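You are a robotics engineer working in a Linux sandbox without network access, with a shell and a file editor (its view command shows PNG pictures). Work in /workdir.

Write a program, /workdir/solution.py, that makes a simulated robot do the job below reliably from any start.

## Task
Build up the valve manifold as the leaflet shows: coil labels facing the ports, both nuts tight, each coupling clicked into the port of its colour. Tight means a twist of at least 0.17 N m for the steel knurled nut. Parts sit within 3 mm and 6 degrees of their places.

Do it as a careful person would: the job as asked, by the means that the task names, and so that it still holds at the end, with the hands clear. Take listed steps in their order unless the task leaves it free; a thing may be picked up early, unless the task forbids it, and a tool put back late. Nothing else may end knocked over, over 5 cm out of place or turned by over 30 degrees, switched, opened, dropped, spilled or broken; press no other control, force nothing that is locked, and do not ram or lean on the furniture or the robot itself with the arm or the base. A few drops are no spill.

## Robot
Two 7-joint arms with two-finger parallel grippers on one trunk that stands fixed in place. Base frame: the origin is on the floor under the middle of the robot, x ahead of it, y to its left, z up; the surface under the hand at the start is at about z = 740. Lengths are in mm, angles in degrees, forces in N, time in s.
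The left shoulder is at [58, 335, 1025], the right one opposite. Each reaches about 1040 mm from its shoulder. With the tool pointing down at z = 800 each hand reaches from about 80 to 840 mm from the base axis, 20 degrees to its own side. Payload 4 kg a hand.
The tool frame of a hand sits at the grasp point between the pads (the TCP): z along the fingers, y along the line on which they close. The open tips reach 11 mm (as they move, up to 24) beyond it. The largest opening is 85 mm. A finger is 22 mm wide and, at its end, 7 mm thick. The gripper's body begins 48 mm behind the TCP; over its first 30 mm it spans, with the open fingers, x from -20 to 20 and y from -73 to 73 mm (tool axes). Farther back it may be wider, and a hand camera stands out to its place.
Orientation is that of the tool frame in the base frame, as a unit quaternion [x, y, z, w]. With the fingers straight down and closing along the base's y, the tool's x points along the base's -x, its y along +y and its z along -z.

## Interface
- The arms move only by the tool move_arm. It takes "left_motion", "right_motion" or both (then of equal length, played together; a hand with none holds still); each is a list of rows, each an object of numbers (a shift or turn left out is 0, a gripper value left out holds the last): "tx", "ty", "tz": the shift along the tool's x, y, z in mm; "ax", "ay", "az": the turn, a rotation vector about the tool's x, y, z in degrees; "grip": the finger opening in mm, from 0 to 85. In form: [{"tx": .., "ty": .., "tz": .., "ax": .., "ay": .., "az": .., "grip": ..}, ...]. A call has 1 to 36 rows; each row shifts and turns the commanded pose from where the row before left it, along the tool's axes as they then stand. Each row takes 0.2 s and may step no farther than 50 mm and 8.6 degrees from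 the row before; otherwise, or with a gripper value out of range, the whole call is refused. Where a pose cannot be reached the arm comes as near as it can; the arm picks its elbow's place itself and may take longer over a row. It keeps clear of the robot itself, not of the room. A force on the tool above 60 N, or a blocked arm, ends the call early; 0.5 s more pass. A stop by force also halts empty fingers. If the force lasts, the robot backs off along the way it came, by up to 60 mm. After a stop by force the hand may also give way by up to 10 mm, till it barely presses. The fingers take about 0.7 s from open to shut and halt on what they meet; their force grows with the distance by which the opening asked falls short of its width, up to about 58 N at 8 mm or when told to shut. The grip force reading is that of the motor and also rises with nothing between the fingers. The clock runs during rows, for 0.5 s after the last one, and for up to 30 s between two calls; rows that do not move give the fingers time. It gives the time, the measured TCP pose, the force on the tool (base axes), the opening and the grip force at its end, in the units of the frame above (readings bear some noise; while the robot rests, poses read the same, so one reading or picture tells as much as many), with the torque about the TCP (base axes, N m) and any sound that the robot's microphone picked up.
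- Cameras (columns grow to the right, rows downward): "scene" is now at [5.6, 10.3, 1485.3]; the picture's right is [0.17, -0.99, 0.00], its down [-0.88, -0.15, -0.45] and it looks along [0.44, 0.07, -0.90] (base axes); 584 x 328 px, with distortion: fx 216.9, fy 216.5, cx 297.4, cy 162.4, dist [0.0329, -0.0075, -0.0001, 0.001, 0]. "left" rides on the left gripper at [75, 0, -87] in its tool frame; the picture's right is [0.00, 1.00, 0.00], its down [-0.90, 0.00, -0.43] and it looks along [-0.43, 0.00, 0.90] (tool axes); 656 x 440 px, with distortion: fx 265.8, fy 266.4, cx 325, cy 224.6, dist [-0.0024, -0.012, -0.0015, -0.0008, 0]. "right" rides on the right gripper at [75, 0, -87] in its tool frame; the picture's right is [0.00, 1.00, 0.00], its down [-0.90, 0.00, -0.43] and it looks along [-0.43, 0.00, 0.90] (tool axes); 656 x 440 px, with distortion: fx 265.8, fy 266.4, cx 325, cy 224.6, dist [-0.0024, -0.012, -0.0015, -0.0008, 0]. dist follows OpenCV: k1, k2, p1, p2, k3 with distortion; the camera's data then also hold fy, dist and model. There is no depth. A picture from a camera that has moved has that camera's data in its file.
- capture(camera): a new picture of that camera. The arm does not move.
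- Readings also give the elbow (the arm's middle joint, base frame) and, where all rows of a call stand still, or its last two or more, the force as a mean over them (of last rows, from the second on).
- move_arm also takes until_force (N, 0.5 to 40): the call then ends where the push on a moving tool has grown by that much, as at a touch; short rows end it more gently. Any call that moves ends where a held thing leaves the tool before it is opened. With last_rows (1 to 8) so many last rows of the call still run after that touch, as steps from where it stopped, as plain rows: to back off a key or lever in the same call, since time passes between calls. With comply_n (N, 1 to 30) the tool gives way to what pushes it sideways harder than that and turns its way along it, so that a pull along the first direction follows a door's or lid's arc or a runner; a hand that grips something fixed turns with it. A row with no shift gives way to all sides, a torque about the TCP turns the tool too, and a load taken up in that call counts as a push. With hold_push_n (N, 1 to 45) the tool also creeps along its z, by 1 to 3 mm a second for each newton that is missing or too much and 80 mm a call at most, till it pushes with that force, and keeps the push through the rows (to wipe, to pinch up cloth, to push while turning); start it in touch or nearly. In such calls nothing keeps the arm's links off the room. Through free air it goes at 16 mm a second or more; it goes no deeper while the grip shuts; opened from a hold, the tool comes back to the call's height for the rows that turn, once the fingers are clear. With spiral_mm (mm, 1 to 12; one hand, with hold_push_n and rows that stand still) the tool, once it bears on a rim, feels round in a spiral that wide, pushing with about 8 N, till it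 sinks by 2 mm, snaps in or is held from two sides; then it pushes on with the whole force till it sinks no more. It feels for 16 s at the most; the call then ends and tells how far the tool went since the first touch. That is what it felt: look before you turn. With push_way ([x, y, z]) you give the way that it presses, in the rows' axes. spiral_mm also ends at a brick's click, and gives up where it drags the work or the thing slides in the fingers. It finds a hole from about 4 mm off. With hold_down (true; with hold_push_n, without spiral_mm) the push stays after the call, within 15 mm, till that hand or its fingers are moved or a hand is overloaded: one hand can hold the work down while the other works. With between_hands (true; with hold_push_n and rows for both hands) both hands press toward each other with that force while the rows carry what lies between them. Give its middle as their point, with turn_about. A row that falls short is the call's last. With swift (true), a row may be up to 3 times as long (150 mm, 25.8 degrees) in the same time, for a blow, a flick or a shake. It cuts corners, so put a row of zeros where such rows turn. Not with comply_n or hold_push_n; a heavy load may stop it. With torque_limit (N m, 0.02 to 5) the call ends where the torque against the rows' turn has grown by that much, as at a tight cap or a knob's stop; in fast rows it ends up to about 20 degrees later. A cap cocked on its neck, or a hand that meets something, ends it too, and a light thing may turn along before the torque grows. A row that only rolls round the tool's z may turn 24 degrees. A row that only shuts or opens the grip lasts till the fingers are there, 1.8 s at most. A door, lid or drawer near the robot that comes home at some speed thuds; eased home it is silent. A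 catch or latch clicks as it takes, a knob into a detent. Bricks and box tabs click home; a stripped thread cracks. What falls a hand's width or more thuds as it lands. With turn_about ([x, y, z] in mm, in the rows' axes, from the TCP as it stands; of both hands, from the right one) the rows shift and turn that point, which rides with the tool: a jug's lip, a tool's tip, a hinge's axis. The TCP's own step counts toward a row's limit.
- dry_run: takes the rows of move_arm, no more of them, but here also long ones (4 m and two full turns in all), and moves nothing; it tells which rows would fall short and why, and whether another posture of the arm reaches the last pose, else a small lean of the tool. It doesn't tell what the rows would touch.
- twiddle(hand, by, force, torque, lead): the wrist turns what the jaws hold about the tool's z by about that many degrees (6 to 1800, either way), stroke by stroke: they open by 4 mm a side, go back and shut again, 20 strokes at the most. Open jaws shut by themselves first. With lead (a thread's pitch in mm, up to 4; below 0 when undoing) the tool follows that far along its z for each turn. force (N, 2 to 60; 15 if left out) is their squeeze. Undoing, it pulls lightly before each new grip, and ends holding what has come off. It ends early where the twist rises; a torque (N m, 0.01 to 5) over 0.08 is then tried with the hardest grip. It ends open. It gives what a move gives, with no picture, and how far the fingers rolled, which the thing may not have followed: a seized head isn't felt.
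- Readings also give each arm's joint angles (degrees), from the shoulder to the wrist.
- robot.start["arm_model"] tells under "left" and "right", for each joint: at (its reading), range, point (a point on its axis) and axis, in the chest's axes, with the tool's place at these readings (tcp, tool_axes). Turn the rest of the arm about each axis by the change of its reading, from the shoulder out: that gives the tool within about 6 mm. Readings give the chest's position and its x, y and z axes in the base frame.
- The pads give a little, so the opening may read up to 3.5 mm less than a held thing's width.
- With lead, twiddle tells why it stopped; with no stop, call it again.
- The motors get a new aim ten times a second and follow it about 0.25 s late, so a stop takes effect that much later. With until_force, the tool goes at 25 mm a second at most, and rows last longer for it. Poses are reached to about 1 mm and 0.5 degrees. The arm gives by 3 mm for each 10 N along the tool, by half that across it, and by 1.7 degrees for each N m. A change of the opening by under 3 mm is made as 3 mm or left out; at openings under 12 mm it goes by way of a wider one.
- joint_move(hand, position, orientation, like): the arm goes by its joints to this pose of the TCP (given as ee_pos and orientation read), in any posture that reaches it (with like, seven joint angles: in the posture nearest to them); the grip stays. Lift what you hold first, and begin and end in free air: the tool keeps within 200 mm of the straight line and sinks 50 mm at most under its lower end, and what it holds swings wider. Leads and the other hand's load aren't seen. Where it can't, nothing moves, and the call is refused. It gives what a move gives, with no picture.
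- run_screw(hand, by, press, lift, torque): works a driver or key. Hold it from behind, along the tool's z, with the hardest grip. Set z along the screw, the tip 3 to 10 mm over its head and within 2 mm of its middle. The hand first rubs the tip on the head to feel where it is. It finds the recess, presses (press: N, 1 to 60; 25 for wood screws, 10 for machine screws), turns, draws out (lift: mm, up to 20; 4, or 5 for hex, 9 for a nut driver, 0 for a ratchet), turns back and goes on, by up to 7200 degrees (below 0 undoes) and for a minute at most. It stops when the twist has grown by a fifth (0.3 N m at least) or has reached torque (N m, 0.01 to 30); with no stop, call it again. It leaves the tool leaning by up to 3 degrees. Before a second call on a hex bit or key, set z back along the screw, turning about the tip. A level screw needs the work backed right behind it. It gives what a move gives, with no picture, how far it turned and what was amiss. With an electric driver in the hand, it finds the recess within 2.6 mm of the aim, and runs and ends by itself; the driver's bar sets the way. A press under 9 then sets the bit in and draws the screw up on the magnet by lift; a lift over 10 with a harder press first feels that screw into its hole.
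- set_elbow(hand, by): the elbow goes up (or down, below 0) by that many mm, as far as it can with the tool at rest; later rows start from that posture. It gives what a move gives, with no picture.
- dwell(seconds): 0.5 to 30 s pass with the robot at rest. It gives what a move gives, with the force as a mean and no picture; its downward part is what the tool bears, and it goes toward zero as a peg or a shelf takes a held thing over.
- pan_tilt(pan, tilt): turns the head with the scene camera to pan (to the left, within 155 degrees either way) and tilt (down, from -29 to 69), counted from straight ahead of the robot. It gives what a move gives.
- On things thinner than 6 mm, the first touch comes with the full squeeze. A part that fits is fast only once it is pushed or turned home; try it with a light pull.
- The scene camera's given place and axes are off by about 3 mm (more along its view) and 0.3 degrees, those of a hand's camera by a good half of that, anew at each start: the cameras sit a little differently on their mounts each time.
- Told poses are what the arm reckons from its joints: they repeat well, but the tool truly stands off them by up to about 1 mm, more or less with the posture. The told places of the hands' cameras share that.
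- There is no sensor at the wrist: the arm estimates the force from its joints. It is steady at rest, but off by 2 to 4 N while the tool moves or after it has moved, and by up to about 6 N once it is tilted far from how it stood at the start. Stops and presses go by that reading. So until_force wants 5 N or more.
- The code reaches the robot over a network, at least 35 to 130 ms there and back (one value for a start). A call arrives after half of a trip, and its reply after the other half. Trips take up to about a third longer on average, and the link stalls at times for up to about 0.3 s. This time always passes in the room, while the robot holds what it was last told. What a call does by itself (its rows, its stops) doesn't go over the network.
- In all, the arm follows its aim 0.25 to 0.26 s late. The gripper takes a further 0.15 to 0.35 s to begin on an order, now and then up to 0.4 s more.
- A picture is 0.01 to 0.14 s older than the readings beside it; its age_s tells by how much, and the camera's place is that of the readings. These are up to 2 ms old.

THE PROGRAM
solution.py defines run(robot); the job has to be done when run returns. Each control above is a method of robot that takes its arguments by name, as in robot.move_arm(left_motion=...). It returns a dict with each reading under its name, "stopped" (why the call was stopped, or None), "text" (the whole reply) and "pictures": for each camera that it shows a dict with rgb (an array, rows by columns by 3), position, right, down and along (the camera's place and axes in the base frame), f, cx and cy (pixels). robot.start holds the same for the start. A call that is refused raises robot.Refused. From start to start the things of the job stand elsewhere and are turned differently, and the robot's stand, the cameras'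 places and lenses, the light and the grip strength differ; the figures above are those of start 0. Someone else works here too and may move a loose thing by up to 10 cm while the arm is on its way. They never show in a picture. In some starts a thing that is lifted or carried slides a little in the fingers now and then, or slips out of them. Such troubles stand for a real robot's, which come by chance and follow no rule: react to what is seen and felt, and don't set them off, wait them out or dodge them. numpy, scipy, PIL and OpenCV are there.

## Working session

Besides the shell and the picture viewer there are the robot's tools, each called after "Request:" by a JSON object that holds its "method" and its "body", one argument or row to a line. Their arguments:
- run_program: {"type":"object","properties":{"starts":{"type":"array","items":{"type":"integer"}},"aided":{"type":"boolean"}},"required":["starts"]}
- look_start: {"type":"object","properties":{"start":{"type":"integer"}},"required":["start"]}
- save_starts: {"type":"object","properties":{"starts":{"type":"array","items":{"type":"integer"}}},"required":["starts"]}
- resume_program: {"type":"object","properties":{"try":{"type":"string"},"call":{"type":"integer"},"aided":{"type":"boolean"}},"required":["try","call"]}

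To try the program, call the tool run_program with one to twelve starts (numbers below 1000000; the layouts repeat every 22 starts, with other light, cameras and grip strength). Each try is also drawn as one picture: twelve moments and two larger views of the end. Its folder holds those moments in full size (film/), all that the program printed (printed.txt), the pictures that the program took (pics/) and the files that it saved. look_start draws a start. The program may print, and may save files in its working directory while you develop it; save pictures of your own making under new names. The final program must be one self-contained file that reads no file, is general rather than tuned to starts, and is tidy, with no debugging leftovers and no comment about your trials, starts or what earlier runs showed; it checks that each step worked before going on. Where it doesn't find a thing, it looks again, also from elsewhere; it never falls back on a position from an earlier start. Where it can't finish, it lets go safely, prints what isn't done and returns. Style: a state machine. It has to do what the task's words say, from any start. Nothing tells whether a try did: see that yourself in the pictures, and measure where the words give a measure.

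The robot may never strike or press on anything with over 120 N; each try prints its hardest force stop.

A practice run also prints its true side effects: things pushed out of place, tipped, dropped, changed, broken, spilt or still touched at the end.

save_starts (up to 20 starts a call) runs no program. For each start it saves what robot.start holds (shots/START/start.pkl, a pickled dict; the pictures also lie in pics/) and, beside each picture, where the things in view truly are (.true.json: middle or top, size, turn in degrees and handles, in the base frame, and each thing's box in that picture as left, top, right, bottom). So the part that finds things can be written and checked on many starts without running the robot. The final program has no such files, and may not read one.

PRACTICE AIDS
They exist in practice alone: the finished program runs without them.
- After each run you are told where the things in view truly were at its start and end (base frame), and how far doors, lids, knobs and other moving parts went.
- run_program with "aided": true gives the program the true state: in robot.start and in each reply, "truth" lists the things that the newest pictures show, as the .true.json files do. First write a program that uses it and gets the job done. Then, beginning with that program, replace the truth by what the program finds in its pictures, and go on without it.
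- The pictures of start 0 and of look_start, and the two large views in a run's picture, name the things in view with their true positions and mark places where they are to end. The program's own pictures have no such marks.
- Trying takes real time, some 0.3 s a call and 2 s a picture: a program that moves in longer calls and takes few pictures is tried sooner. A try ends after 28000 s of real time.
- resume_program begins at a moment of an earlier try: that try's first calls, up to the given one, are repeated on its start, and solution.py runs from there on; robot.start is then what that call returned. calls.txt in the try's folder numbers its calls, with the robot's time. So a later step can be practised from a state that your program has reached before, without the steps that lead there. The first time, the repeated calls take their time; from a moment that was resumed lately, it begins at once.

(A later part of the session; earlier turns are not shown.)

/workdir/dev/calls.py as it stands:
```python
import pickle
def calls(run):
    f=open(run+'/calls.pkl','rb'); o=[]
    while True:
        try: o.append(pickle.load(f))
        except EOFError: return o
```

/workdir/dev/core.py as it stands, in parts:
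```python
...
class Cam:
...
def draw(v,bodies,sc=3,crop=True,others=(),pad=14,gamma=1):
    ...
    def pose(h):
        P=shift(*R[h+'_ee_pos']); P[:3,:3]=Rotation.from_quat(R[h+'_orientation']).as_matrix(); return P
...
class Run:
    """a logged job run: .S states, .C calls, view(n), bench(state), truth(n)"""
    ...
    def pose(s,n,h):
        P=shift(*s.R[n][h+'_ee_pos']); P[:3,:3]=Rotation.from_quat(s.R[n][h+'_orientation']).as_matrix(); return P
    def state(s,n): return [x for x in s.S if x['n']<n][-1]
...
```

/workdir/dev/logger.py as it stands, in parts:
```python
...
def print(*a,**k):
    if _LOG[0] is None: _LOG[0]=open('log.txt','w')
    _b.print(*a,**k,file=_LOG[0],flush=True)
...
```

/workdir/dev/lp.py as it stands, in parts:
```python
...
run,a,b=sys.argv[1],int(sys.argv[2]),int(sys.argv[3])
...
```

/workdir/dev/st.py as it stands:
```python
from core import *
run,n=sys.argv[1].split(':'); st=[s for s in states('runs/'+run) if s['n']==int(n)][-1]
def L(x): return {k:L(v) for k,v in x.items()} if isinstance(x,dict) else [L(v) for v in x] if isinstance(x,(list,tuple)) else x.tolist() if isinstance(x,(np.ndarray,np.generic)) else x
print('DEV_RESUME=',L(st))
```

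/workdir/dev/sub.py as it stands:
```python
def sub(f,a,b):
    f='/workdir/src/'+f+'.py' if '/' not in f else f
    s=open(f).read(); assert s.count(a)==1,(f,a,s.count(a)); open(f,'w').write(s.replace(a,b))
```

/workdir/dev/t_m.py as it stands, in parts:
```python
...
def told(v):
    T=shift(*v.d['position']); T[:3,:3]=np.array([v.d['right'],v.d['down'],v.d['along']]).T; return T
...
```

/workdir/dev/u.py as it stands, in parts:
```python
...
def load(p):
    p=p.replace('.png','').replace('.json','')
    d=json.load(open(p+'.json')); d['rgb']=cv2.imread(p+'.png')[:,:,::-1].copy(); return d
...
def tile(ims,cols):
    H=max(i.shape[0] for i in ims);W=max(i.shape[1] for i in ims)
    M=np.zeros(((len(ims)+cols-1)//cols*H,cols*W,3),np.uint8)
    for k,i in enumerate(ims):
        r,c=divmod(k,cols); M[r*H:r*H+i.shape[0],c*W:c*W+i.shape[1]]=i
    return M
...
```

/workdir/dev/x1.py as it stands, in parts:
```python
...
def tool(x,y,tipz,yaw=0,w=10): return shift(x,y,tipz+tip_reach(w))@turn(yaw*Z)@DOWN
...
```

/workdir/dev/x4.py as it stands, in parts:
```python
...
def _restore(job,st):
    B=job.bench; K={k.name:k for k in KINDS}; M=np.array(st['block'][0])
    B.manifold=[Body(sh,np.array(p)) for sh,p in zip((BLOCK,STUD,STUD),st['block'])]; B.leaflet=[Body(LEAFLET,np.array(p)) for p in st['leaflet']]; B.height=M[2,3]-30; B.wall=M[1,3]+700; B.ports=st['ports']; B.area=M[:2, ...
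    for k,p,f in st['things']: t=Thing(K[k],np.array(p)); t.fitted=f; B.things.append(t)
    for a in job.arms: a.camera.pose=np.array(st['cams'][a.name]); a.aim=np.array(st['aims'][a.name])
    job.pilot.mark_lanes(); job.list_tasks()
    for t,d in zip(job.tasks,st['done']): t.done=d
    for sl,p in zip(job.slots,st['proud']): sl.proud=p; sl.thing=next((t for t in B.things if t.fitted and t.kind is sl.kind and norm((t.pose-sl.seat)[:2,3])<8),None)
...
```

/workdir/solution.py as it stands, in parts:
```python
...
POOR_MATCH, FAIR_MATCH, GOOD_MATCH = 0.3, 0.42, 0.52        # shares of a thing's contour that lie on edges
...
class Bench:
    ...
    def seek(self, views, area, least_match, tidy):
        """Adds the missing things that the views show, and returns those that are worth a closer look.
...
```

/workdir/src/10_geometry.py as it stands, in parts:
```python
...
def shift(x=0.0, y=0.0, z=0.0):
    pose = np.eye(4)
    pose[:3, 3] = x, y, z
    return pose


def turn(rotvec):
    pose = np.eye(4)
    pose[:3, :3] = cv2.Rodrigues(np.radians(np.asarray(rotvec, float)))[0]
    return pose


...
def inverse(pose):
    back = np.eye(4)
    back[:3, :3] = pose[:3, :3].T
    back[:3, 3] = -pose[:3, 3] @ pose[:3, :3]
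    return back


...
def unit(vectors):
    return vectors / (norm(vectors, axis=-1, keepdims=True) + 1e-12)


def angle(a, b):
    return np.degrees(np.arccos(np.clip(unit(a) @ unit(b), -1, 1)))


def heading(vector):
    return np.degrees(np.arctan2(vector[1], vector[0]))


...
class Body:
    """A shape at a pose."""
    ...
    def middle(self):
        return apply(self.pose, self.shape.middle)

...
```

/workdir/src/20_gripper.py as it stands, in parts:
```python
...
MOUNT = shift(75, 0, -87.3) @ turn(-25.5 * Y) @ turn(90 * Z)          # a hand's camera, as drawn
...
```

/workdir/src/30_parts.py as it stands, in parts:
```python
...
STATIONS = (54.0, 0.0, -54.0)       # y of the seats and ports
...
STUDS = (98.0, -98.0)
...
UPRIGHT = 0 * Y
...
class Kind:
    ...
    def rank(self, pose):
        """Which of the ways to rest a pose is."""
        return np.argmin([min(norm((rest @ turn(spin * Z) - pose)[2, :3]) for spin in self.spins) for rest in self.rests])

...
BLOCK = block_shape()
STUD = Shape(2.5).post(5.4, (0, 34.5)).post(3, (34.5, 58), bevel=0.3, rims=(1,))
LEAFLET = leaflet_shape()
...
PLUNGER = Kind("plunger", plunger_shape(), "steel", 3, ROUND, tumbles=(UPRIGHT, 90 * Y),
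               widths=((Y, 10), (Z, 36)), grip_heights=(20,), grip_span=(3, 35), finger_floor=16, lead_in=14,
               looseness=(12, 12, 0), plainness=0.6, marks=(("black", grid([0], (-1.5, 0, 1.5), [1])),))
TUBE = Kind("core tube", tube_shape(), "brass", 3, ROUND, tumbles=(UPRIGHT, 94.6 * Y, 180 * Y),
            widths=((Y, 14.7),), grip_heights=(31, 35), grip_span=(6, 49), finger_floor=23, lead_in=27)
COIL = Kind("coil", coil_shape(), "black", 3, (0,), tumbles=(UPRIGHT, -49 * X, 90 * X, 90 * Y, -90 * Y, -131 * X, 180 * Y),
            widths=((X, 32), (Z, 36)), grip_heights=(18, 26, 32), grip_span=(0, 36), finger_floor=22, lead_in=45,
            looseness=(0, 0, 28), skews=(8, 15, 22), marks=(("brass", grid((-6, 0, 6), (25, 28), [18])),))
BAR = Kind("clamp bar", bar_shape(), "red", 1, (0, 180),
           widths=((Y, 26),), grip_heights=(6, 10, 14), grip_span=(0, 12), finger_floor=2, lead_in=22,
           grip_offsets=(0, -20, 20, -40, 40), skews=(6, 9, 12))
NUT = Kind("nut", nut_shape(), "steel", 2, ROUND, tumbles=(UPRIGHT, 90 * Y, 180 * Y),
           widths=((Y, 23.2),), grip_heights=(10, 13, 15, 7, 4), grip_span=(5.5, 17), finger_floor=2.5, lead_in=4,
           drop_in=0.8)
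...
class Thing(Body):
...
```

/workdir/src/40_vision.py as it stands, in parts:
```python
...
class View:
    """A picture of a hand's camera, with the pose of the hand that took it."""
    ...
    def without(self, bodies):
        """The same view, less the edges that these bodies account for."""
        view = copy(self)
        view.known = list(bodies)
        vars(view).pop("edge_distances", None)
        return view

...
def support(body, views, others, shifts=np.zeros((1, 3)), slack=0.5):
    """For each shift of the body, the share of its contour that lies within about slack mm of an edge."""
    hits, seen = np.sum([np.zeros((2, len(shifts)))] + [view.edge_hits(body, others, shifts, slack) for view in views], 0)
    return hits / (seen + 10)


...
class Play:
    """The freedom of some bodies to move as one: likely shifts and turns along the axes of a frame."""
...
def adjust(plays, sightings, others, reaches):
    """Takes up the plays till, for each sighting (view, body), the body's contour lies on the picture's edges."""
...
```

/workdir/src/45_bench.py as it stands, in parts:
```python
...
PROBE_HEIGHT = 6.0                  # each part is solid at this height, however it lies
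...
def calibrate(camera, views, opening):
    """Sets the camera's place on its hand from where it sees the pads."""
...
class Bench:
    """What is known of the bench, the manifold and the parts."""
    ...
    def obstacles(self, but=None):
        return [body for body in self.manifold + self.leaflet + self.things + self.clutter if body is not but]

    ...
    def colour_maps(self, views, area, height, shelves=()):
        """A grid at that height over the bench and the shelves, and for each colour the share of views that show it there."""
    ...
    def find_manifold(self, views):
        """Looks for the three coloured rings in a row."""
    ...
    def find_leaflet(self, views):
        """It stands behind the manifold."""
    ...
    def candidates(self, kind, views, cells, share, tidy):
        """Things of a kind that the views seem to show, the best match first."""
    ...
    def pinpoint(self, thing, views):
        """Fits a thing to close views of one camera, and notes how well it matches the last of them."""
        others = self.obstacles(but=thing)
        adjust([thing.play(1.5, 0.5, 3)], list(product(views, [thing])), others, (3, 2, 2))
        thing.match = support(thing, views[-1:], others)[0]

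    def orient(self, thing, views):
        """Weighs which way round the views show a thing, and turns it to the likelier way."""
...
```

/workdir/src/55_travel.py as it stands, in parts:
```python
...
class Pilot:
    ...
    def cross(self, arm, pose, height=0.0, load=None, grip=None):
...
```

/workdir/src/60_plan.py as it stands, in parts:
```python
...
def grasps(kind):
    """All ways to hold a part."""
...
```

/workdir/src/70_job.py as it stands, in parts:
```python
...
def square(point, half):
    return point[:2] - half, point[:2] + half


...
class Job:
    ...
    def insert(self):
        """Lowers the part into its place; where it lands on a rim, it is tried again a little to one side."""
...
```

```bash
cd /workdir && cat >> dev/core.py <<'EOF'
class Clean:
    """a clean (unlogged) try, rebuilt from its pictures (needs shots/START): view(n,opening,load), .B bench"""
    def __init__(s,run):
        s.run='runs/'+run; st=pickle.load(open(f"shots/{run.split('start')[1]}/start.pkl",'rb')); s.start=st
        s.pics={int(os.path.basename(p).split('_')[0]):p for p in glob.glob(s.run+'/pics/*.png') if '/000_' not in p}
        s.told={}; s.cams={h:Body(None,MOUNT) for h in('left','right')}
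        for h in s.cams:
            P=shift(*st[h+'_ee_pos']); P[:3,:3]=Rotation.from_quat(st[h+'_orientation']).as_matrix(); s.told[h]=inverse(P)@s.cam(st['pictures'][h])
        cache=f'dev/clean_{run}.pkl'; s.B=B=Bench()
        if not os.path.exists(cache):
            V=[s.view(n) for n in sorted(s.pics)[:24]]
            for c in s.cams.values(): calibrate(c,[v for v in V if v.camera is c][:6],85.2)
            B.find_manifold(V[:18]); B.find_leaflet(V); pickle.dump(({h:c.pose for h,c in s.cams.items()},B.manifold[0].pose,B.leaflet[0].pose,B.ports),open(cache,'wb'))
        cams,M,L,B.ports=pickle.load(open(cache,'rb'))
        for h in cams: s.cams[h].pose=cams[h]
        B.manifold=[Body(BLOCK,M)]+[Body(STUD,M@shift(y=y)) for y in STUDS]; B.leaflet=[Body(LEAFLET,L)]; B.height=M[2,3]-30; B.wall=M[1,3]+700; B.area=M[:2,3]+(-380,-520),M[:2,3]+(260,540)
    def cam(s,p):
        C=shift(*p['position']); C[:3,:3]=Rotation.from_matrix(np.array([p['right'],p['down'],p['along']]).T).as_matrix(); return C
    def view(s,n,opening=85.2,load=None):
        p=u.load(s.pics[n]); h=s.pics[n][:-4].split('_')[-1]; v=View(p,s.cams[h],s.cam(p)@inverse(s.told[h]),opening,load); v.n=n; return v
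    def stack(s,nuts=()):
        M=s.B.manifold[0].pose
        T=[Thing(k,M@shift(0,y,z)@turn(-90*Z)) for k,z in((PLUNGER,-14),(TUBE,-5),(COIL,0)) for y in STATIONS]+[Thing(BAR,M@shift(z=36)@turn(90*Z))]+[Thing(NUT,M@shift(0,y,48)) for y in nuts]
        for t in T: t.fitted=True
        s.B.things+=T
EOF
python3 dev/lp.py 032_start400 300 640 443,447,455,457,475,479,511,518,520
```

```text
(no output)
```

View /workdir/view/lp.png

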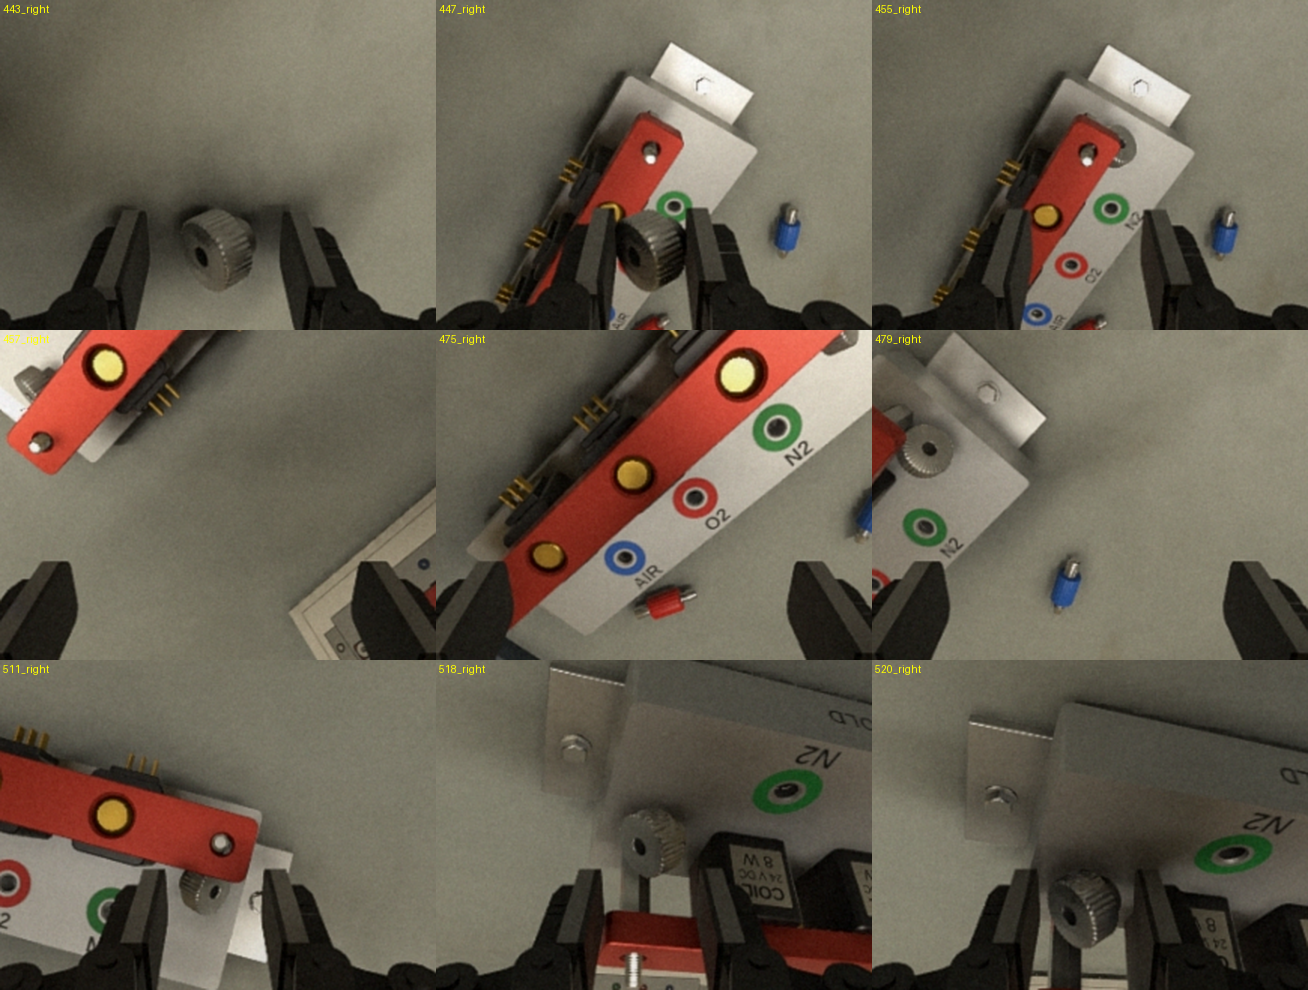

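```bash
cd /workdir && python3 - <<'EOF'
import sys; sys.path.insert(0,'dev')
from sub import sub
sub('30_parts','tumbles=(UPRIGHT, 90 * Y, 180 * Y),','tumbles=(UPRIGHT, 49.5 * Y, 90 * Y, 180 * Y),')
EOF
cat > dev/t_nutrest.py <<'EOF'
from core import *
def show(tag,B,V,c,half):
    others=B.obstacles(); V=[v.without(others) for v in V]
    cells,sh=B.colour_maps(V,square(np.array(c,float),half),PROBE_HEIGHT,B.manifold[:1]); t=time.time()
    C=B.candidates(NUT,V,cells,sh['steel'],False)
    print(tag,f'{time.time()-t:.1f}s',*[f"r{NUT.rank(t.pose)}:{t.match:.2f}@{t.middle.round(0)}h{heading(t.pose[:3,2]):.0f}" for t in C[:5]]); return C[0]
ims=[]
R=Clean('032_start409'); R.stack([98]); B=R.B
show('search',B,[R.view(n) for n in(368,370,372,374,376)],(514,-388),100)
t=show('round',B,[R.view(n) for n in(378,380,385,387)],(514,-388),50)
V=[R.view(n) for n in(389,393,395,397)]; B.orient(t,V); print('orient',t.match,t.evidence,heading(t.pose[:3,2]))
V2=[R.view(n,43) for n in(399,401,404)]; B.pinpoint(t,V2); print('pin',t.match)
ims+=[draw(v,[t],sc=300) for v in V[:2]+V2[1:]]
p=copy(t); adjust([Play([p],shift(*p.middle),(2,2,2,8,8,8))],list(product(V+V2,[p])),(),(3,2,2)); print('free tilt',angle(p.pose[:3,2],Z),p.lowest-B.height)
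R=Clean('032_start400'); R.stack([98]); B=R.B
show('search',B,[R.view(n) for n in(465,467,469,471,473)],(598,-306),100)
t=show('round',B,[R.view(n) for n in(475,477,479,481)],(598,-306),50)
V=[R.view(n) for n in(500,502,504,506)]; B.orient(t,V); print('orient',t.match,t.evidence,heading(t.pose[:3,2]))
V2=[R.view(n,40) for n in(516,518,520)]; B.pinpoint(t,V2); print('pin',t.match,t.middle)
ims+=[draw(v,[t],sc=300) for v in V[:2]+V2[1:]]
pickle.dump(t.pose,open('dev/nut400.pkl','wb'))
cv2.imwrite('view/nutrest.png',u.tile(ims,4))
EOF
python3 dev/t_nutrest.py
```

```text
search 1.6s r1:0.72@[ 513. -383.  751.]h-162 r0:0.41@[ 511. -384.  749.]h0 r2:0.38@[ 513. -383.  751.]h-149 r3:0.35@[ 511. -386.  749.]h0 r2:0.27@[ 507. -304.  751.]h-135
round 1.0s r1:0.75@[ 513. -383.  751.]h-161 r0:0.43@[ 512. -384.  749.]h0 r2:0.39@[ 513. -384.  751.]h-155 r3:0.36@[ 513. -384.  749.]h0 r2:0.33@[ 506. -385.  751.]h-8
orient 0.7160206199292487 1.1688797108831375 -161.87351464203417
pin 0.7381369751613125
free tilt 50.86159535784039 -0.00955446761327039
search 1.6s r1:0.63@[ 599. -304.  781.]h-102 r0:0.41@[ 598. -306.  779.]h0 r3:0.34@[ 597. -305.  779.]h0 r2:0.29@[ 597. -304.  782.]h-64 r2:0.17@[ 552. -208.  782.]h31
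round 1.1s r1:0.68@[ 599. -305.  781.]h-98 r0:0.55@[ 598. -311.  779.]h0 r2:0.39@[ 599. -304.  782.]h-102 r3:0.35@[ 597. -307.  779.]h0 r2:0.34@[ 598. -313.  782.]h98
orient 0.7136049843042446 1.2393643281370825 -99.15281614643193
pin 0.7312068521044588 [ 598.53 -304.73  781.05]
```

View /workdir/view/nutrest.png

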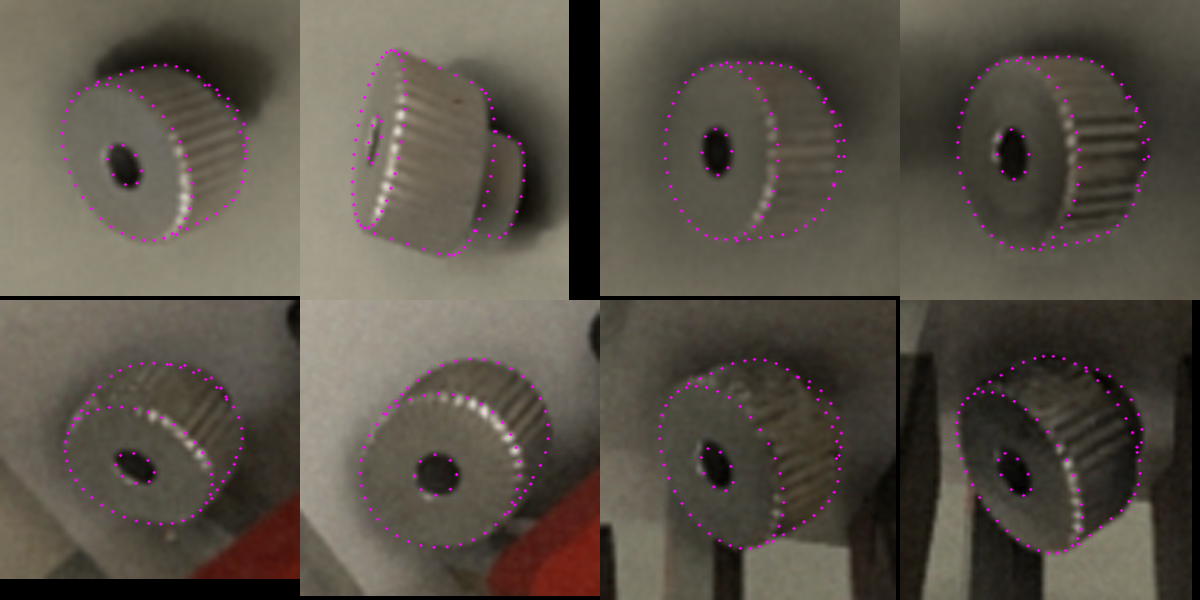

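```bash
cd /workdir && cat src/60_plan.py; cat dev/t_drop.py
```

```text
# ---------------------------------------------------------------- choosing grasps

HOVER = 60.0                        # how far above a grasp the hand arrives and leaves


@dataclass(eq=False)
class Grasp:
    hold: np.ndarray                # the tool's pose in the part's frame
    width: float
    cost: float = 0.0
    skewed: bool = False            # the pads meet the part at a slant, so it may tip in them
    play: float = 8.0               # the least by which the fingers open wider than the part

    @cached_property
    def tips(self):
        return self.hold @ shift(z=tip_reach(self.width))


@dataclass(eq=False)
class Reach:
    """A way for an arm to have a part in its grasp at some place."""
    cost: float
    arm: Arm
    grasp: Grasp
    tool: np.ndarray
    joints: np.ndarray
    opening: float


@dataclass(eq=False)
class Transfer:
    cost: float
    thing: Thing
    pick: Reach
    put: Reach
    home: bool                      # to its place on the manifold, or else to a free spot on the bench


def cheapest(options):
    return min(filter(None, options), key=lambda option: option.cost, default=None)


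def is_handy(grasp, pose):
    """Whether a part in this pose is gripped level, by a hand that leans no more than the pose allows."""
    axes = (pose @ grasp.hold)[2]
    if grasp.skewed:
        return pose[2, 2] > 0.9
    return abs(axes[1]) < 0.1 and -axes[2] > np.cos(np.radians(62 if abs(pose[2, 2]) > 0.9 else 50))


def suits(grasp, kind, pose):
    return any(is_handy(grasp, pose @ turn(spin * Z)) for spin in kind.spins)


def grasp_from_above(tip_height, width):
    return Grasp(shift(z=tip_height + tip_reach(width)) @ DOWN, width)


PLUNGER_GRASP = grasp_from_above(22, 10)
NUT_GRASP = grasp_from_above(6, 23.2)
BARB_GRASP = grasp_from_above(35.5, 7.7)


def level_grasp(kind, closing, approach, width, point, shy):
    """The grasp at a point of a part, as deep as the surfaces that it will rest on allow; None if the pads barely bear on it.

    A shy grasp keeps the camera off them as well, even where that is on the lower side."""
    tips = shift(*point)
    tips[:3, :3] = np.c_[np.cross(closing, approach), closing, approach]
    camera = [CAMERA_CORNER - tip_reach(width) * Z]
    floors = [(np.eye(4), (PAD_CORNERS, kind.finger_floor)), *product(kind.rests, [(PAD_CORNERS, 1)] + [(camera, 10)] * shy)]
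    depths = [(apply(rest @ tips, corners)[:, 2].min() - floor) / -(rest @ tips)[2, 2]
              for rest, (corners, floor) in floors if is_handy(Grasp(tips, width), rest)]
    tips = tips @ shift(z=min(depths + [10]))
    x, _, z = apply(inverse(tips), between(*grid([point[0]], [0], kind.grip_span), 0.5)).T
    bearing = 0.5 * (np.minimum(PAD_HALF_WIDTH - np.abs(x), -z) > (3 if closing[2] else 1.5)).sum()
    if not depths or bearing < 3:
        return None
    return Grasp(tips @ shift(z=-tip_reach(width)), width, max(0, 6 - bearing) + shy)


@lru_cache(maxsize=None)
def grasps(kind):
    """All ways to hold a part."""
    found = []
    choices = (False, True), enumerate(kind.widths), kind.grip_offsets, (1, -1), ROUND
    for shy, (rank, (axis, width)), offset, side, pitch in product(*choices):
        approach = apply(turn(pitch * axis), X if axis[2] else -Z)
        grasp = cheapest(level_grasp(kind, side * axis, approach, width, (offset, 0, height), shy)
                         for height in ([width / 2] if axis[2] else kind.grip_heights))
        twins = np.array([turn(spin * Z) @ grasp.hold for spin in kind.spins if grasp])
        if grasp and not any(np.abs(twins - other.hold).max((1, 2)).min() < 0.01 for other in found):
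            grasp.cost += 2 * rank + (offset / 25) ** 2
            found.append(grasp)
            if rank == pitch == 0:
                found += [skewed_grasp(kind, grasp, sign * skew) for skew in kind.skews for sign in (-1, 1)]
    return found


def skewed_grasp(kind, grasp, skew):
    """A grasp from above, with the hand leaning along the line on which the fingers close.

    On a flat part the lower finger skims the bench, or the upper one would find no hold."""
    slant, top = np.sin(np.radians(abs(skew))), 2 * kind.shape.extent[2]
    height = max(top / 2 - 2, slant * ((grasp.width + grasp.play) / 2 + 7) - 1)
    width = grasp.width * np.sqrt(1 - slant ** 2) + 2 * slant * (top - height)
    hold = shift(z=height - grasp.hold[2, 3]) @ grasp.hold @ turn(skew * X) @ shift(z=-tip_reach(width))
    return Grasp(hold, width, grasp.cost + 2 + abs(skew) / 8, True)


def girth(shape, tips, half_width, inset):
    """How wide a shape is between the pads, within so far of their middle line and at least so far in from their tips."""
    points = grid(np.linspace(-half_width, half_width, 7), np.arange(0, 30, 0.2), np.linspace(-24, -inset, 15))
    return 2 * points[shape.distance(apply(tips, points)) < 0.4, 1].max(initial=0)


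def pinches(thing):
    """Grasps off the middle, with the fingers barely open, by which a thing can be fetched out of a tight spot."""
    kind, up = thing.kind, thing.pose[2, :3]
    for grasp in grasps(kind):
        stances = [turn(spin * Z) @ grasp.tips for spin in kind.spins if is_handy(grasp, thing.pose @ turn(spin * Z))]
        if stances and not grasp.skewed:
            stance = min(stances, key=lambda tips: tips[:3, 2] @ up)
            for side, rise in product(np.linspace(-1, 1, 11), (0, 4.5, 9)):
                tips = shift(*side * kind.shape.reach * np.cross(stance[:3, 1], up) + rise * up) @ stance
                inner, width = girth(kind.shape, tips, 6, 4), girth(kind.shape, tips, PAD_HALF_WIDTH + 1, 0)
                if inner > max(5, width - 0.9):
                    yield Grasp(tips @ shift(z=-tip_reach(width)), width, grasp.cost + 4 + 4 * side ** 2 + rise / 8, play=4)


class Planner:
    """Finds how to bring a part to its place: at once, by way of a free spot, or after clearing a neighbour away."""

    DETOUR = 4.0                    # the cost of putting a part down on the way
    AMPLE = 16.0                    # room for the hand beyond which more is no better

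    def __init__(self, arms, bench):
        self.arms, self.bench = arms, bench
        self.failures = []          # picks with which something went wrong; others are tried first

    def room(self, tool, opening, obstacles):
        """How far the hand stays from each obstacle, and its housing from the bench."""
        hand = Body(gripper_shape(round(opening)), tool)
        housing = apply(tool, hand.shape.skin[hand.shape.skin[:, 2] < -60])[:, 2].min() - self.bench.height - 8
        return np.array([min(housing, self.AMPLE)] + [hand.clearance([body], self.AMPLE) for body in obstacles])

    def reach(self, arm, grasp, kind, pose, obstacles, like=None):
        """The arm's best way to this grasp of a part at the pose, or None; like is a posture to keep near."""
        options, best, floor = [], None, Body(kind.shape, pose).lowest
        for spun in (pose @ turn(spin * Z) for spin in kind.spins):
            if not is_handy(grasp, spun) or apply(spun @ grasp.tips, PAD_CORNERS)[:, 2].min() < floor:
                continue
            tool = spun @ grasp.hold
            strain, joints = arm.kinematics.posture(tool)
            if strain < MOST_STRAIN:
                strain = max(strain, arm.kinematics.posture(shift(z=HOVER) @ tool)[0])
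            if strain < MOST_STRAIN:
                change = norm(joints - (arm.joints if like is None else like))
                cost = strain + change / 500 + (angle(tool[:3, 2], -Z) / 27) ** 2 + grasp.cost
                cost += sum(other.arm is arm and norm(other.grasp.hold - grasp.hold) < 1 for other in self.failures)
                options.append((cost, tool, joints))
        for cost, tool, joints in sorted(options, key=lambda option: option[0]):
            if best and cost > best.cost - 0.1:
                break
            room = self.room(tool, grasp.width + grasp.play, obstacles)
            if room.min() > (grasp.play - 2) / 4 and arm.kinematics.raised(joints, tool, HOVER) is not None:
                opening = grasp.width + grasp.play + (0 if grasp.skewed else max(0, room.min() - 4))
                crowding = 8 * ((1 - room / self.AMPLE) ** 3).sum()
                best = cheapest([best, Reach(cost + crowding, arm, grasp, tool, joints, opening)])
        return best

    def reaches(self, choice, kind, pose, obstacles):
        """The arms' ways to each grasp of the choice, the best first."""
        found = (self.reach(arm, grasp, kind, pose, obstacles) for arm, grasp in product(self.arms, choice))
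        return sorted(filter(None, found), key=lambda reach: reach.cost)

    def picks(self, thing, obstacles=None):
        setting = thing.kind, thing.pose, obstacles or self.bench.obstacles(but=thing)
        return self.reaches(grasps(thing.kind), *setting) or self.reaches(pinches(thing), *setting)

    def transfer(self, thing, pick, pose, home):
        put = self.reach(pick.arm, pick.grasp, thing.kind, pose, self.bench.obstacles(but=thing), pick.joints)
        return put and Transfer(pick.cost + put.cost + self.DETOUR * (not home), thing, pick, put, home)

    def free_spots(self, obstacles, count=5):
        """Places on the bench with room round them, near both arms and off the way in to the ports."""
        spots = grid(np.arange(max(360, self.bench.area[0][0] + 100), 640, 15), np.arange(-450, 260, 15), [self.bench.height])
        room = np.min([body.distance(spots + 3 * Z) - 60 * (body.shape is BLOCK) for body in obstacles], 0)
        far = np.max([norm((spots - arm.kinematics.shoulder)[:, :2], axis=1) for arm in self.arms], 0)
        merit = np.minimum(room, 90) - np.clip(0.3 * (far - 560), 0, 45)
        for _ in range(count):
            spot = spots[merit.argmax()]
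            merit[norm(spots - spot, axis=1) < 70] = -np.inf
            yield spot

    def stopovers(self, thing, picks, rest):
        """Ways to put a thing down on a free spot, each with the pose in which it will rest."""
        kind, obstacles = thing.kind, self.bench.obstacles(but=thing)
        picks = [pick for pick in picks if suits(pick.grasp, kind, rest)][:3]
        for spot, spin in product(self.free_spots(obstacles), range(0, kind.period(rest), 30)):
            pose = shift(*spot) @ turn(spin * Z) @ rest
            if picks and Thing(kind, pose).clearance(obstacles, 20) >= 20:
                leg = cheapest(self.transfer(thing, pick, pose, False) for pick in picks)
                if leg:
                    yield leg, pose

    def relay(self, thing, picks, puts):
        """The best first leg of a way by a free spot, from where the thing can be fitted or else be turned further upright."""
        kind, obstacles, best = thing.kind, self.bench.obstacles(but=thing), None
        for rank, rest in enumerate(kind.rests):
            sequels = [(put.cost, put.arm, put.grasp, put.joints) for put in puts if suits(put.grasp, kind, rest)][:3]
            sequels += [(30 * rank, arm, grasp, None) for arm, grasp in product(self.arms, grasps(kind))
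                        if any(suits(grasp, kind, better) for better in kind.rests[:rank]) and suits(grasp, kind, rest)]
            for (leg, pose), (cost, arm, grasp, like) in product(self.stopovers(thing, picks, rest), sequels):
                cost += leg.cost + rank * self.DETOUR
                if not best or cost < best.cost:
                    pick = self.reach(arm, grasp, kind, pose, obstacles, like)
                    best = cheapest([best, pick and replace(leg, cost=cost + pick.cost)])
        return best

    def set_aside(self, thing, picks=None):
        """A way to put a thing on a free spot, resting as it did."""
        rest = thing.kind.rests[thing.kind.rank(thing.pose)]
        return cheapest(leg for leg, _ in self.stopovers(thing, picks or self.picks(thing), rest))

    def hemmed_in(self, part, loose, taken):
        """The loose things that will be hard to get at once this part is on the manifold."""
        fixed = [body for body in self.bench.obstacles() if body not in loose]
        for thing in loose:
            if thing is not taken and thing.clearance([part], 90) < 90:
                now, then = (min((pick.cost for pick in self.picks(thing, bodies)), default=np.inf)
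                             for bodies in (fixed, fixed + [part]))
                if then > max(now + 1.5, self.DETOUR):
                    yield thing

    def way_home(self, things, place):
        """The best first move toward the place, of any of these like things."""
        kind, picks = things[0].kind, {thing: self.picks(thing) for thing in things}
        true_grasps = [grasp for grasp in grasps(kind) if not grasp.skewed]
        puts = self.reaches(true_grasps, kind, place, [body for body in self.bench.obstacles() if body not in things])
        best = cheapest(self.transfer(thing, pick, place, True) for thing in things for pick in picks[thing]
                        if any((put.arm, put.grasp) == (pick.arm, pick.grasp) for put in puts))
        if puts and (not best or best.cost > puts[0].cost + self.DETOUR + 1):
            best = cheapest([best] + [self.relay(thing, picks[thing], puts) for thing in things])
        return best

    def next_transfer(self, kind, place):
        """What to move next so that a part of this kind gets to the place, or None. What has fallen on the block goes first."""
        loose, part = self.bench.loose(), Thing(kind, place)
        strays = [thing for thing in loose if thing.lowest > self.bench.height + BLOCK_HEIGHT - 3]
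        things = [thing for thing in strays or loose if thing.kind is kind]
        best = self.way_home(things, place) if things else cheapest(map(self.set_aside, strays))
        if best:
            first = self.hemmed_in(part, loose, best.thing) if best.home else ()
        else:
            nearness = {thing: thing.clearance([other for other in things + strays + [part] if other is not thing], 70)
                        for thing in loose if things or strays}
            first = sorted((thing for thing in nearness if nearness[thing] < 70), key=nearness.get)
        return next(filter(None, map(self.set_aside, first)), best)


from core import *
exec(open('dev/fake.py').read())
SL=[(PLUNGER,shift(0,y,-14)) for y in STATIONS]+[(TUBE,shift(0,y,-5)) for y in STATIONS]+[(COIL,shift(0,y,0)@turn(-90*Z)) for y in STATIONS]+[(BAR,shift(0,0,36)@turn(90*Z))]+[(NUT,shift(0,y,54)) for y in STUDS]+[(k,shift(PORT_X,y,-3.5)) for k,y in zip(COUPLINGS,(-54,0,54))]
rng=np.random.default_rng(int(sys.argv[2])); T0=time.time()
for run,V,B,th in cached(eval(sys.argv[1])):
    M=B.manifold[0].pose; B.area=M[:2, 3] + (-380, -520), M[:2, 3] + (260, 540)
    L=Link(Fake(run)); arms=[Arm(L,'left'),Arm(L,'right')]; Pilot(arms,B); P=Planner(arms,B)
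    for trial in range(int(sys.argv[3])):
        i=rng.integers(15); kind,seat=SL[i]; B.things=[copy(t) for t in th]
        for k,s in SL[:i]:
            t=min([t for t in B.loose() if t.kind is k],key=lambda t:norm(t.middle-M[:3,3])); t.pose=M@s; t.fitted=True
        t=rng.choice([t for t in B.loose() if t.kind is kind]); src=t.middle; B.things.remove(t); r=rng.integers(len(kind.rests))
        for _ in range(500):
            a=rng.random(); p=a*src[:2]+(1-a)*(M@seat)[:2,3]+rng.normal(0,25,2); top=[b for b in B.obstacles() if b.shape in(BLOCK,HOLDER.shape) and b.distance(np.r_[p,B.height+12][None])[0]<-5.5]
            z=top[0].middle[2]+top[0].shape.extent[2] if top else B.height
            t.pose=shift(*p,z)@turn(rng.random()*360*Z)@kind.rests[r]
            if t.clearance(B.obstacles())>-.1 and B.has_room_for(t): break
        B.things.append(t); o=[]; t0=time.time(); loc=apply(inverse(M),t.middle).round(); hd=heading((inverse(M)@t.pose)[:3,2]); cl=t.clearance([b for b in B.obstacles(t) if b not in top],60)
        for k,s in [x for x in SL[i:] if x[0] is kind]:
            for _ in range(9):
                T=P.next_transfer(k,M@s)
                if not T: break
                o.append(f"{'*' if T.thing is t else T.thing.kind.name[:3]}{'' if T.home else '>'+str(T.thing.kind.rank(T.put.tool@inverse(T.put.grasp.hold)))}")
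                T.thing.pose=T.put.tool@inverse(T.put.grasp.hold)
                if T.home: T.thing.fitted=True; break
            if not(T and T.home) or t.fitted: break
        if not t.fitted or len(o)>7: print(run,'ok' if t.fitted else 'FAIL',kind.name,i,'rest',r,'TOP'*len(top),loc,f'h{hd:.0f} cl{cl:.0f} {time.time()-t0:.0f}s',*o,flush=True)
print('done',round(time.time()-T0))
```

```bash
cd /workdir && nproc && sed -e 's/i=rng.integers(15)/i=rng.integers(10,12)/' -e 's/r=rng.integers(len(kind.rests))/r=rng.choice([1,1,1,2,3])/' -e 's/if not t.fitted or len(o)>7:/if 1:/' dev/t_drop.py > dev/t_dropnut.py && (for l in '[0,2]' '[3,5]' '[7,9]' '[12,21]'; do timeout 500 python3 dev/t_dropnut.py "$l" $RANDOM 4 > /tmp/dn_$l.txt 2>&1 & done; wait); cat /tmp/dn_*.txt
```

```text
2
0 ok nut 10 rest 2  [-126.   68.  -19.] h-160 cl38 11s nut *
0 ok nut 11 rest 2  [  57. -331.  -19.] h-36 cl60 9s *>1 *
0 ok nut 11 rest 1  [  23. -206.  -19.] h-114 cl41 4s *
0 ok nut 11 rest 2  [  38. -113.  -19.] h23 cl3 18s *>1 *
2 ok nut 11 rest 3  [ -89. -114.  -22.] h-142 cl10 11s *>2 *
2 ok nut 11 rest 1  [-145. -130.  -19.] h-149 cl49 4s *
2 ok nut 11 rest 2  [ -85. -181.  -19.] h107 cl31 6s *
2 ok nut 11 rest 1  [-241. -182.  -19.] h-100 cl60 4s *
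done 67
12 ok nut 11 rest 3  [   2. -181.  -22.] h-111 cl30 10s *>2 *
12 ok nut 10 rest 3  [  29. -132.  -22.] h-49 cl7 18s nut *>3 *>2 *
12 ok nut 10 rest 1 TOP [-43.  91.  11.] h98 cl17 25s *>0 nut *
12 ok nut 10 rest 2  [  42. -129.  -19.] h145 cl14 12s nut *>1 *
21 ok nut 11 rest 3  [-116. -293.  -22.] h-147 cl60 7s *>2 *
21 ok nut 11 rest 3  [ -68. -267.  -22.] h-21 cl60 6s *>2 *
21 ok nut 10 rest 1  [ -46. -271.  -19.] h20 cl60 19s *
21 ok nut 10 rest 3 TOP [-55.  12.   8.] h21 cl25 30s *>3 *>2 *
done 127
3 ok nut 11 rest 3  [ -43. -275.  -22.] h-48 cl60 11s *>2 *
3 FAIL nut 10 rest 1 TOP [-35.  51.  11.] h90 cl5 23s
3 ok nut 10 rest 1  [  50. -120.  -19.] h130 cl9 11s nut *
3 ok nut 11 rest 1  [  36. -149.  -19.] h-7 cl15 4s *
5 ok nut 11 rest 3  [ 168. -178.  -22.] h36 cl12 10s *>2 *
5 FAIL nut 10 rest 2  [134. -89. -19.] h-90 cl46 15s nut
5 ok nut 11 rest 1  [  76. -129.  -19.] h85 cl41 4s *
5 ok nut 10 rest 3  [ 87. -16. -22.] h97 cl44 15s nut *>3 *>2 *
done 94
7 ok nut 10 rest 1 TOP [-44. -19.  11.] h138 cl11 5s *
7 ok nut 11 rest 1  [  10. -246.  -19.] h-138 cl60 3s *
7 ok nut 10 rest 1  [ 42.  25. -19.] h6 cl7 51s nut *>0 *
7 ok nut 10 rest 1  [  50. -203.  -19.] h-107 cl50 9s nut *
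9 ok nut 10 rest 1  [115.  74. -19.] h5 cl31 13s blu>0 nut *
9 ok nut 10 rest 2 TOP [-55.   1.  11.] h-168 cl25 17s *>1 blu>0 nut *
9 ok nut 10 rest 2  [ -95. -131.  -19.] h87 cl15 9s blu>0 nut *>1 *
9 ok nut 11 rest 3 TOP [-40. -89.   8.] h-157 cl19 7s *>3 *>2 *
done 115
```

```bash
cd /workdir && cat > dev/t_inhand.py <<'EOF'
# in-hand support of nuts and couplings at the look over their place
from core import *
from multiprocessing import Pool
def sc(view):
    load,slides=view.hand[1],np.arange(-6,6.1,.5); across=unit(np.cross(view.tool[:3,1],load.middle-view.eye)); s=support(load,[view],(),np.outer(slides,across))
    return s[np.abs(slides)<=1].max(),s.max()
def one(run):
    R=Run(run); o=[]
    for n in R.caps:
        st=R.state(n)
        if st['load'] is not None and st['home']:
            o.append((st['thing'][0].split()[-1],*sc(R.view(n)),run[-3:],n))
    return o
if __name__=='__main__':
    O=sum(Pool(4).map(one,sorted(glob.glob('runs/02[127]_start*'))),[])
    for k in sorted({o[0] for o in O}):
        a=sorted([o for o in O if o[0]==k],key=lambda o:o[1]); print(k,len(a),np.percentile([o[1] for o in a],[5,25,50,75]),*[f'{o[1]:.2f}/{o[2]:.2f}@{o[3]}:{o[4]}' for o in a[:6]])
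    for run,n in(('032_start409',408),('032_start400',447)):
        R=Clean(run); o=[]
        for g in grasps(NUT):
            v=R.view(n,23.2,Body(NUT.shape,inverse(g.hold)))
            if v.hand[1].pose[2,2]>.99: o.append(np.round(sc(v),2))
        print(run,*o)
EOF
timeout 550 python3 dev/t_inhand.py
```

```text
bar 34 [0.73 0.76 0.79 0.81] 0.68/0.72@318:270 0.72/0.72@312:275 0.74/0.74@321:225 0.74/0.74@211:215 0.74/0.74@320:236 0.75/0.75@204:271
coil 102 [0.6  0.65 0.73 0.79] 0.42/0.79@318:253 0.54/0.54@316:185 0.57/0.57@205:223 0.58/0.58@204:237 0.59/0.59@206:185 0.60/0.60@208:191
coupling 103 [0.57 0.62 0.65 0.69] 0.47/0.47@200:767 0.48/0.48@200:634 0.55/0.55@321:480 0.56/0.56@314:418 0.57/0.57@202:495 0.57/0.57@321:386
nut 68 [0.55 0.61 0.63 0.66] 0.42/0.42@212:317 0.50/0.50@322:254 0.54/0.54@216:350 0.55/0.55@316:328 0.55/0.55@322:295 0.56/0.56@214:263
plunger 107 [0.33 0.4  0.43 0.48] 0.26/0.26@316:81 0.27/0.27@322:70 0.28/0.28@319:116 0.30/0.30@220:101 0.31/0.31@215:222 0.33/0.33@321:72
tube 102 [0.51 0.55 0.58 0.63] 0.45/0.45@322:144 0.49/0.49@226:121 0.49/0.49@221:178 0.50/0.50@319:137 0.51/0.51@212:207 0.51/0.51@209:170
032_start409 [0.46 0.46]
032_start400 [0.23 0.42]
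```

```bash
cd /workdir; cat dev/mk.sh; sed -n 360,368p runs/032_start409/calls.txt; sed -n 434,438p runs/032_start400/calls.txt; sed -n 452,464p runs/032_start400/calls.txt
```

```text
# usage: mk.sh [stop kind] [skip nuts] [drop chance] [run:call to resume from]
cd /workdir; (cat src/*.py dev/logger.py; echo "DEV_STOP='$1'; DEV_SKIP_NUTS=${2:-0}; DEV_DROP=${3:-0}"; if [ -n "$4" ]; then python3 dev/st.py $4; else echo DEV_RESUME=None; fi; cat dev/x4.py) > solution.py; python3 -c "import solution"
360 753.2 s move_arm
361 755.0 s move_arm
362 757.2 s move_arm
363 757.2 s capture
364 758.9 s move_arm
365 759.8 s move_arm
366 762.4 s move_arm
367 763.2 s move_arm
368 764.3 s move_arm
434 912.3 s capture
435 922.2 s move_arm
436 922.2 s capture
437 923.8 s move_arm
438 923.9 s capture
452 936.3 s capture
453 937.9 s move_arm
454 937.9 s capture
455 939.9 s move_arm
456 940.0 s capture
457 941.6 s move_arm
458 941.6 s capture
459 947.0 s move_arm
460 953.5 s joint_move
461 957.1 s joint_move
462 959.5 s move_arm
463 959.5 s capture
464 961.9 s move_arm
```

```bash
cd /workdir && cat dev/st.py; cat > dev/st_clean.py <<'EOF'
# state for resuming a clean try at the second nut: st_clean.py RUN first_pic last_pic (views to seek the loose things in)
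from core import *
R=Clean(sys.argv[1]); R.stack([98]); B=R.B
early=[R.view(n) for n in sorted(R.pics)[:24]]
B.things.append(Thing(NUT,shift(0,0,0))); B.seek(early,B.area,FAIR_MATCH,True); B.things=[t for t in B.things if t.kind is not NUT or t.fitted]
V=[R.view(n,float(sys.argv[4])) for n in sorted(R.pics) if int(sys.argv[2])<=n<=int(sys.argv[3])]
B.seek(V,square(V[0].tool[:3,3],120),FAIR_MATCH,False)
print([(t.kind.name,t.kind.rank(t.pose),t.middle.round(),round(t.match,2)) for t in B.things if not t.fitted],file=sys.stderr)
L=lambda p:np.round(p,6).tolist()
print('DEV_RESUME=',dict(block=[L(b.pose) for b in B.manifold],leaflet=[L(b.pose) for b in B.leaflet],ports=B.ports,things=[(t.kind.name,L(t.pose),t.fitted) for t in B.things],cams={h:L(c.pose) for h,c in R.cams.items()},aims=None,done=[True]*13,proud=[0]*10+[.7]))
EOF
sed -i "s/a.aim=np.array(st\['aims'\]\[a.name\])/a.aim=np.array(st['aims'][a.name]) if st['aims'] else a.pose/" dev/x4.py
cat > dev/mkc.sh <<'EOF'
# usage: mkc.sh stopkind skipnuts RUN first last opening
cd /workdir; (cat src/*.py dev/logger.py; echo "DEV_STOP='$1'; DEV_SKIP_NUTS=$2; DEV_DROP=0"; python3 dev/st_clean.py $3 $4 $5 $6; cat dev/x4.py) > solution.py; python3 -c "import solution"
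EOF
bash dev/mkc.sh "green coupling" 0 032_start409 368 376 85
```

```text
from core import *
run,n=sys.argv[1].split(':'); st=[s for s in states('runs/'+run) if s['n']==int(n)][-1]
def L(x): return {k:L(v) for k,v in x.items()} if isinstance(x,dict) else [L(v) for v in x] if isinstance(x,(list,tuple)) else x.tolist() if isinstance(x,(np.ndarray,np.generic)) else x
print('DEV_RESUME=',L(st))[('parts holder', np.int64(0), array([555.,  45., 749.]), np.float64(0.89)), ('green coupling', np.int64(0), array([790.,   8., 748.]), np.float64(0.64)), ('red coupling', np.int64(0), array([ 502., -291.,  748.]), np.float64(0.6)), ('blue coupling', np.int64(0), array([ 467., -142.,  748.]), np.float64(0.59)), ('nut', np.int64(1), array([ 513., -383.,  751.]), np.float64(0.72))]
```

Request:
{"method": "resume_program", "body": {
  "try": "032_start409",
  "call": 369
}}

```text
start 409: the program ran to its end; ended at 1303 s after 216 calls; force stops 0; side effects: none; picture: runs/034_start409/film.png
truly, at the start (base frame, mm): valve plunger middle [679.0, -174.0, 758.0], turned 169.0 degrees; brass core tube middle [633.0, 17.0, 765.0], turned -88.0 degrees; black solenoid coil middle [590.0, -455.0, 758.0], turned 74.0 degrees; valve plunger middle [488.0, -199.0, 758.0], turned -142.0 degrees; brass core tube middle [640.0, 66.0, 765.0], turned 157.0 degrees; black solenoid coil middle [399.0, -255.0, 758.0], turned 137.0 degrees; valve plunger middle [526.0, -117.0, 758.0], turned 91.0 degrees; brass core tube middle [515.0, -149.0, 765.0], turned -179.0 degrees; black solenoid coil middle [767.0, -425.0, 758.0], turned 2.0 degrees; red clamp bar middle [728.0, -166.0, 746.0], turned -86.0 degrees; blue outlet coupling middle [468.0, -142.0, 748.0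], turned 96.0 degrees; red outlet coupling middle [502.0, -292.0, 748.0], turned -49.0 degrees; green outlet coupling middle [791.0, 8.0, 748.0], turned 50.0 degrees; steel knurled nut middle [638.0, -529.0, 748.0], turned -125.0 degrees; steel knurled nut middle [576.0, -387.0, 748.0], turned -39.0 degrees; valve parts holder middle [555.0, 45.0, 749.0], turned -90.0 degrees
truly, at the end (base frame, mm): brass core tube middle [617.0, -156.0, 790.0], turned -88.0 degrees; black solenoid coil middle [623.0, -210.0, 788.0], turned -90.0 degrees; brass core tube middle [617.0, -265.0, 790.0], turned 125.0 degrees; black solenoid coil middle [624.0, -265.0, 788.0], turned -90.0 degrees; brass core tube middle [617.0, -210.0, 790.0], turned 137.0 degrees; black solenoid coil middle [623.0, -155.0, 788.0], turned -90.0 degrees; red clamp bar middle [618.0, -210.0, 812.0], turned -90.0 degrees; blue outlet coupling middle [468.0, -142.0, 748.0], turned 96.0 degrees; red outlet coupling middle [502.0, -292.0, 748.0], turned -49.0 degrees; green outlet coupling middle [862.0, -18.0, 748.0], turned -29.0 degrees; steel knurled nut middle [617.0, -112.0, 827.0], turned -35.0 degrees; steel knurled nut middle [617.0, -308.0, 826.0], turned -122.0 degrees; manifold leaflet middle [932.0, -287.0, 873.0], turned -93.0 degrees; valve parts holder middle [555.0, 45.0, 749.0], turned -90.0 degrees
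tasks left 7 hitches 1
```

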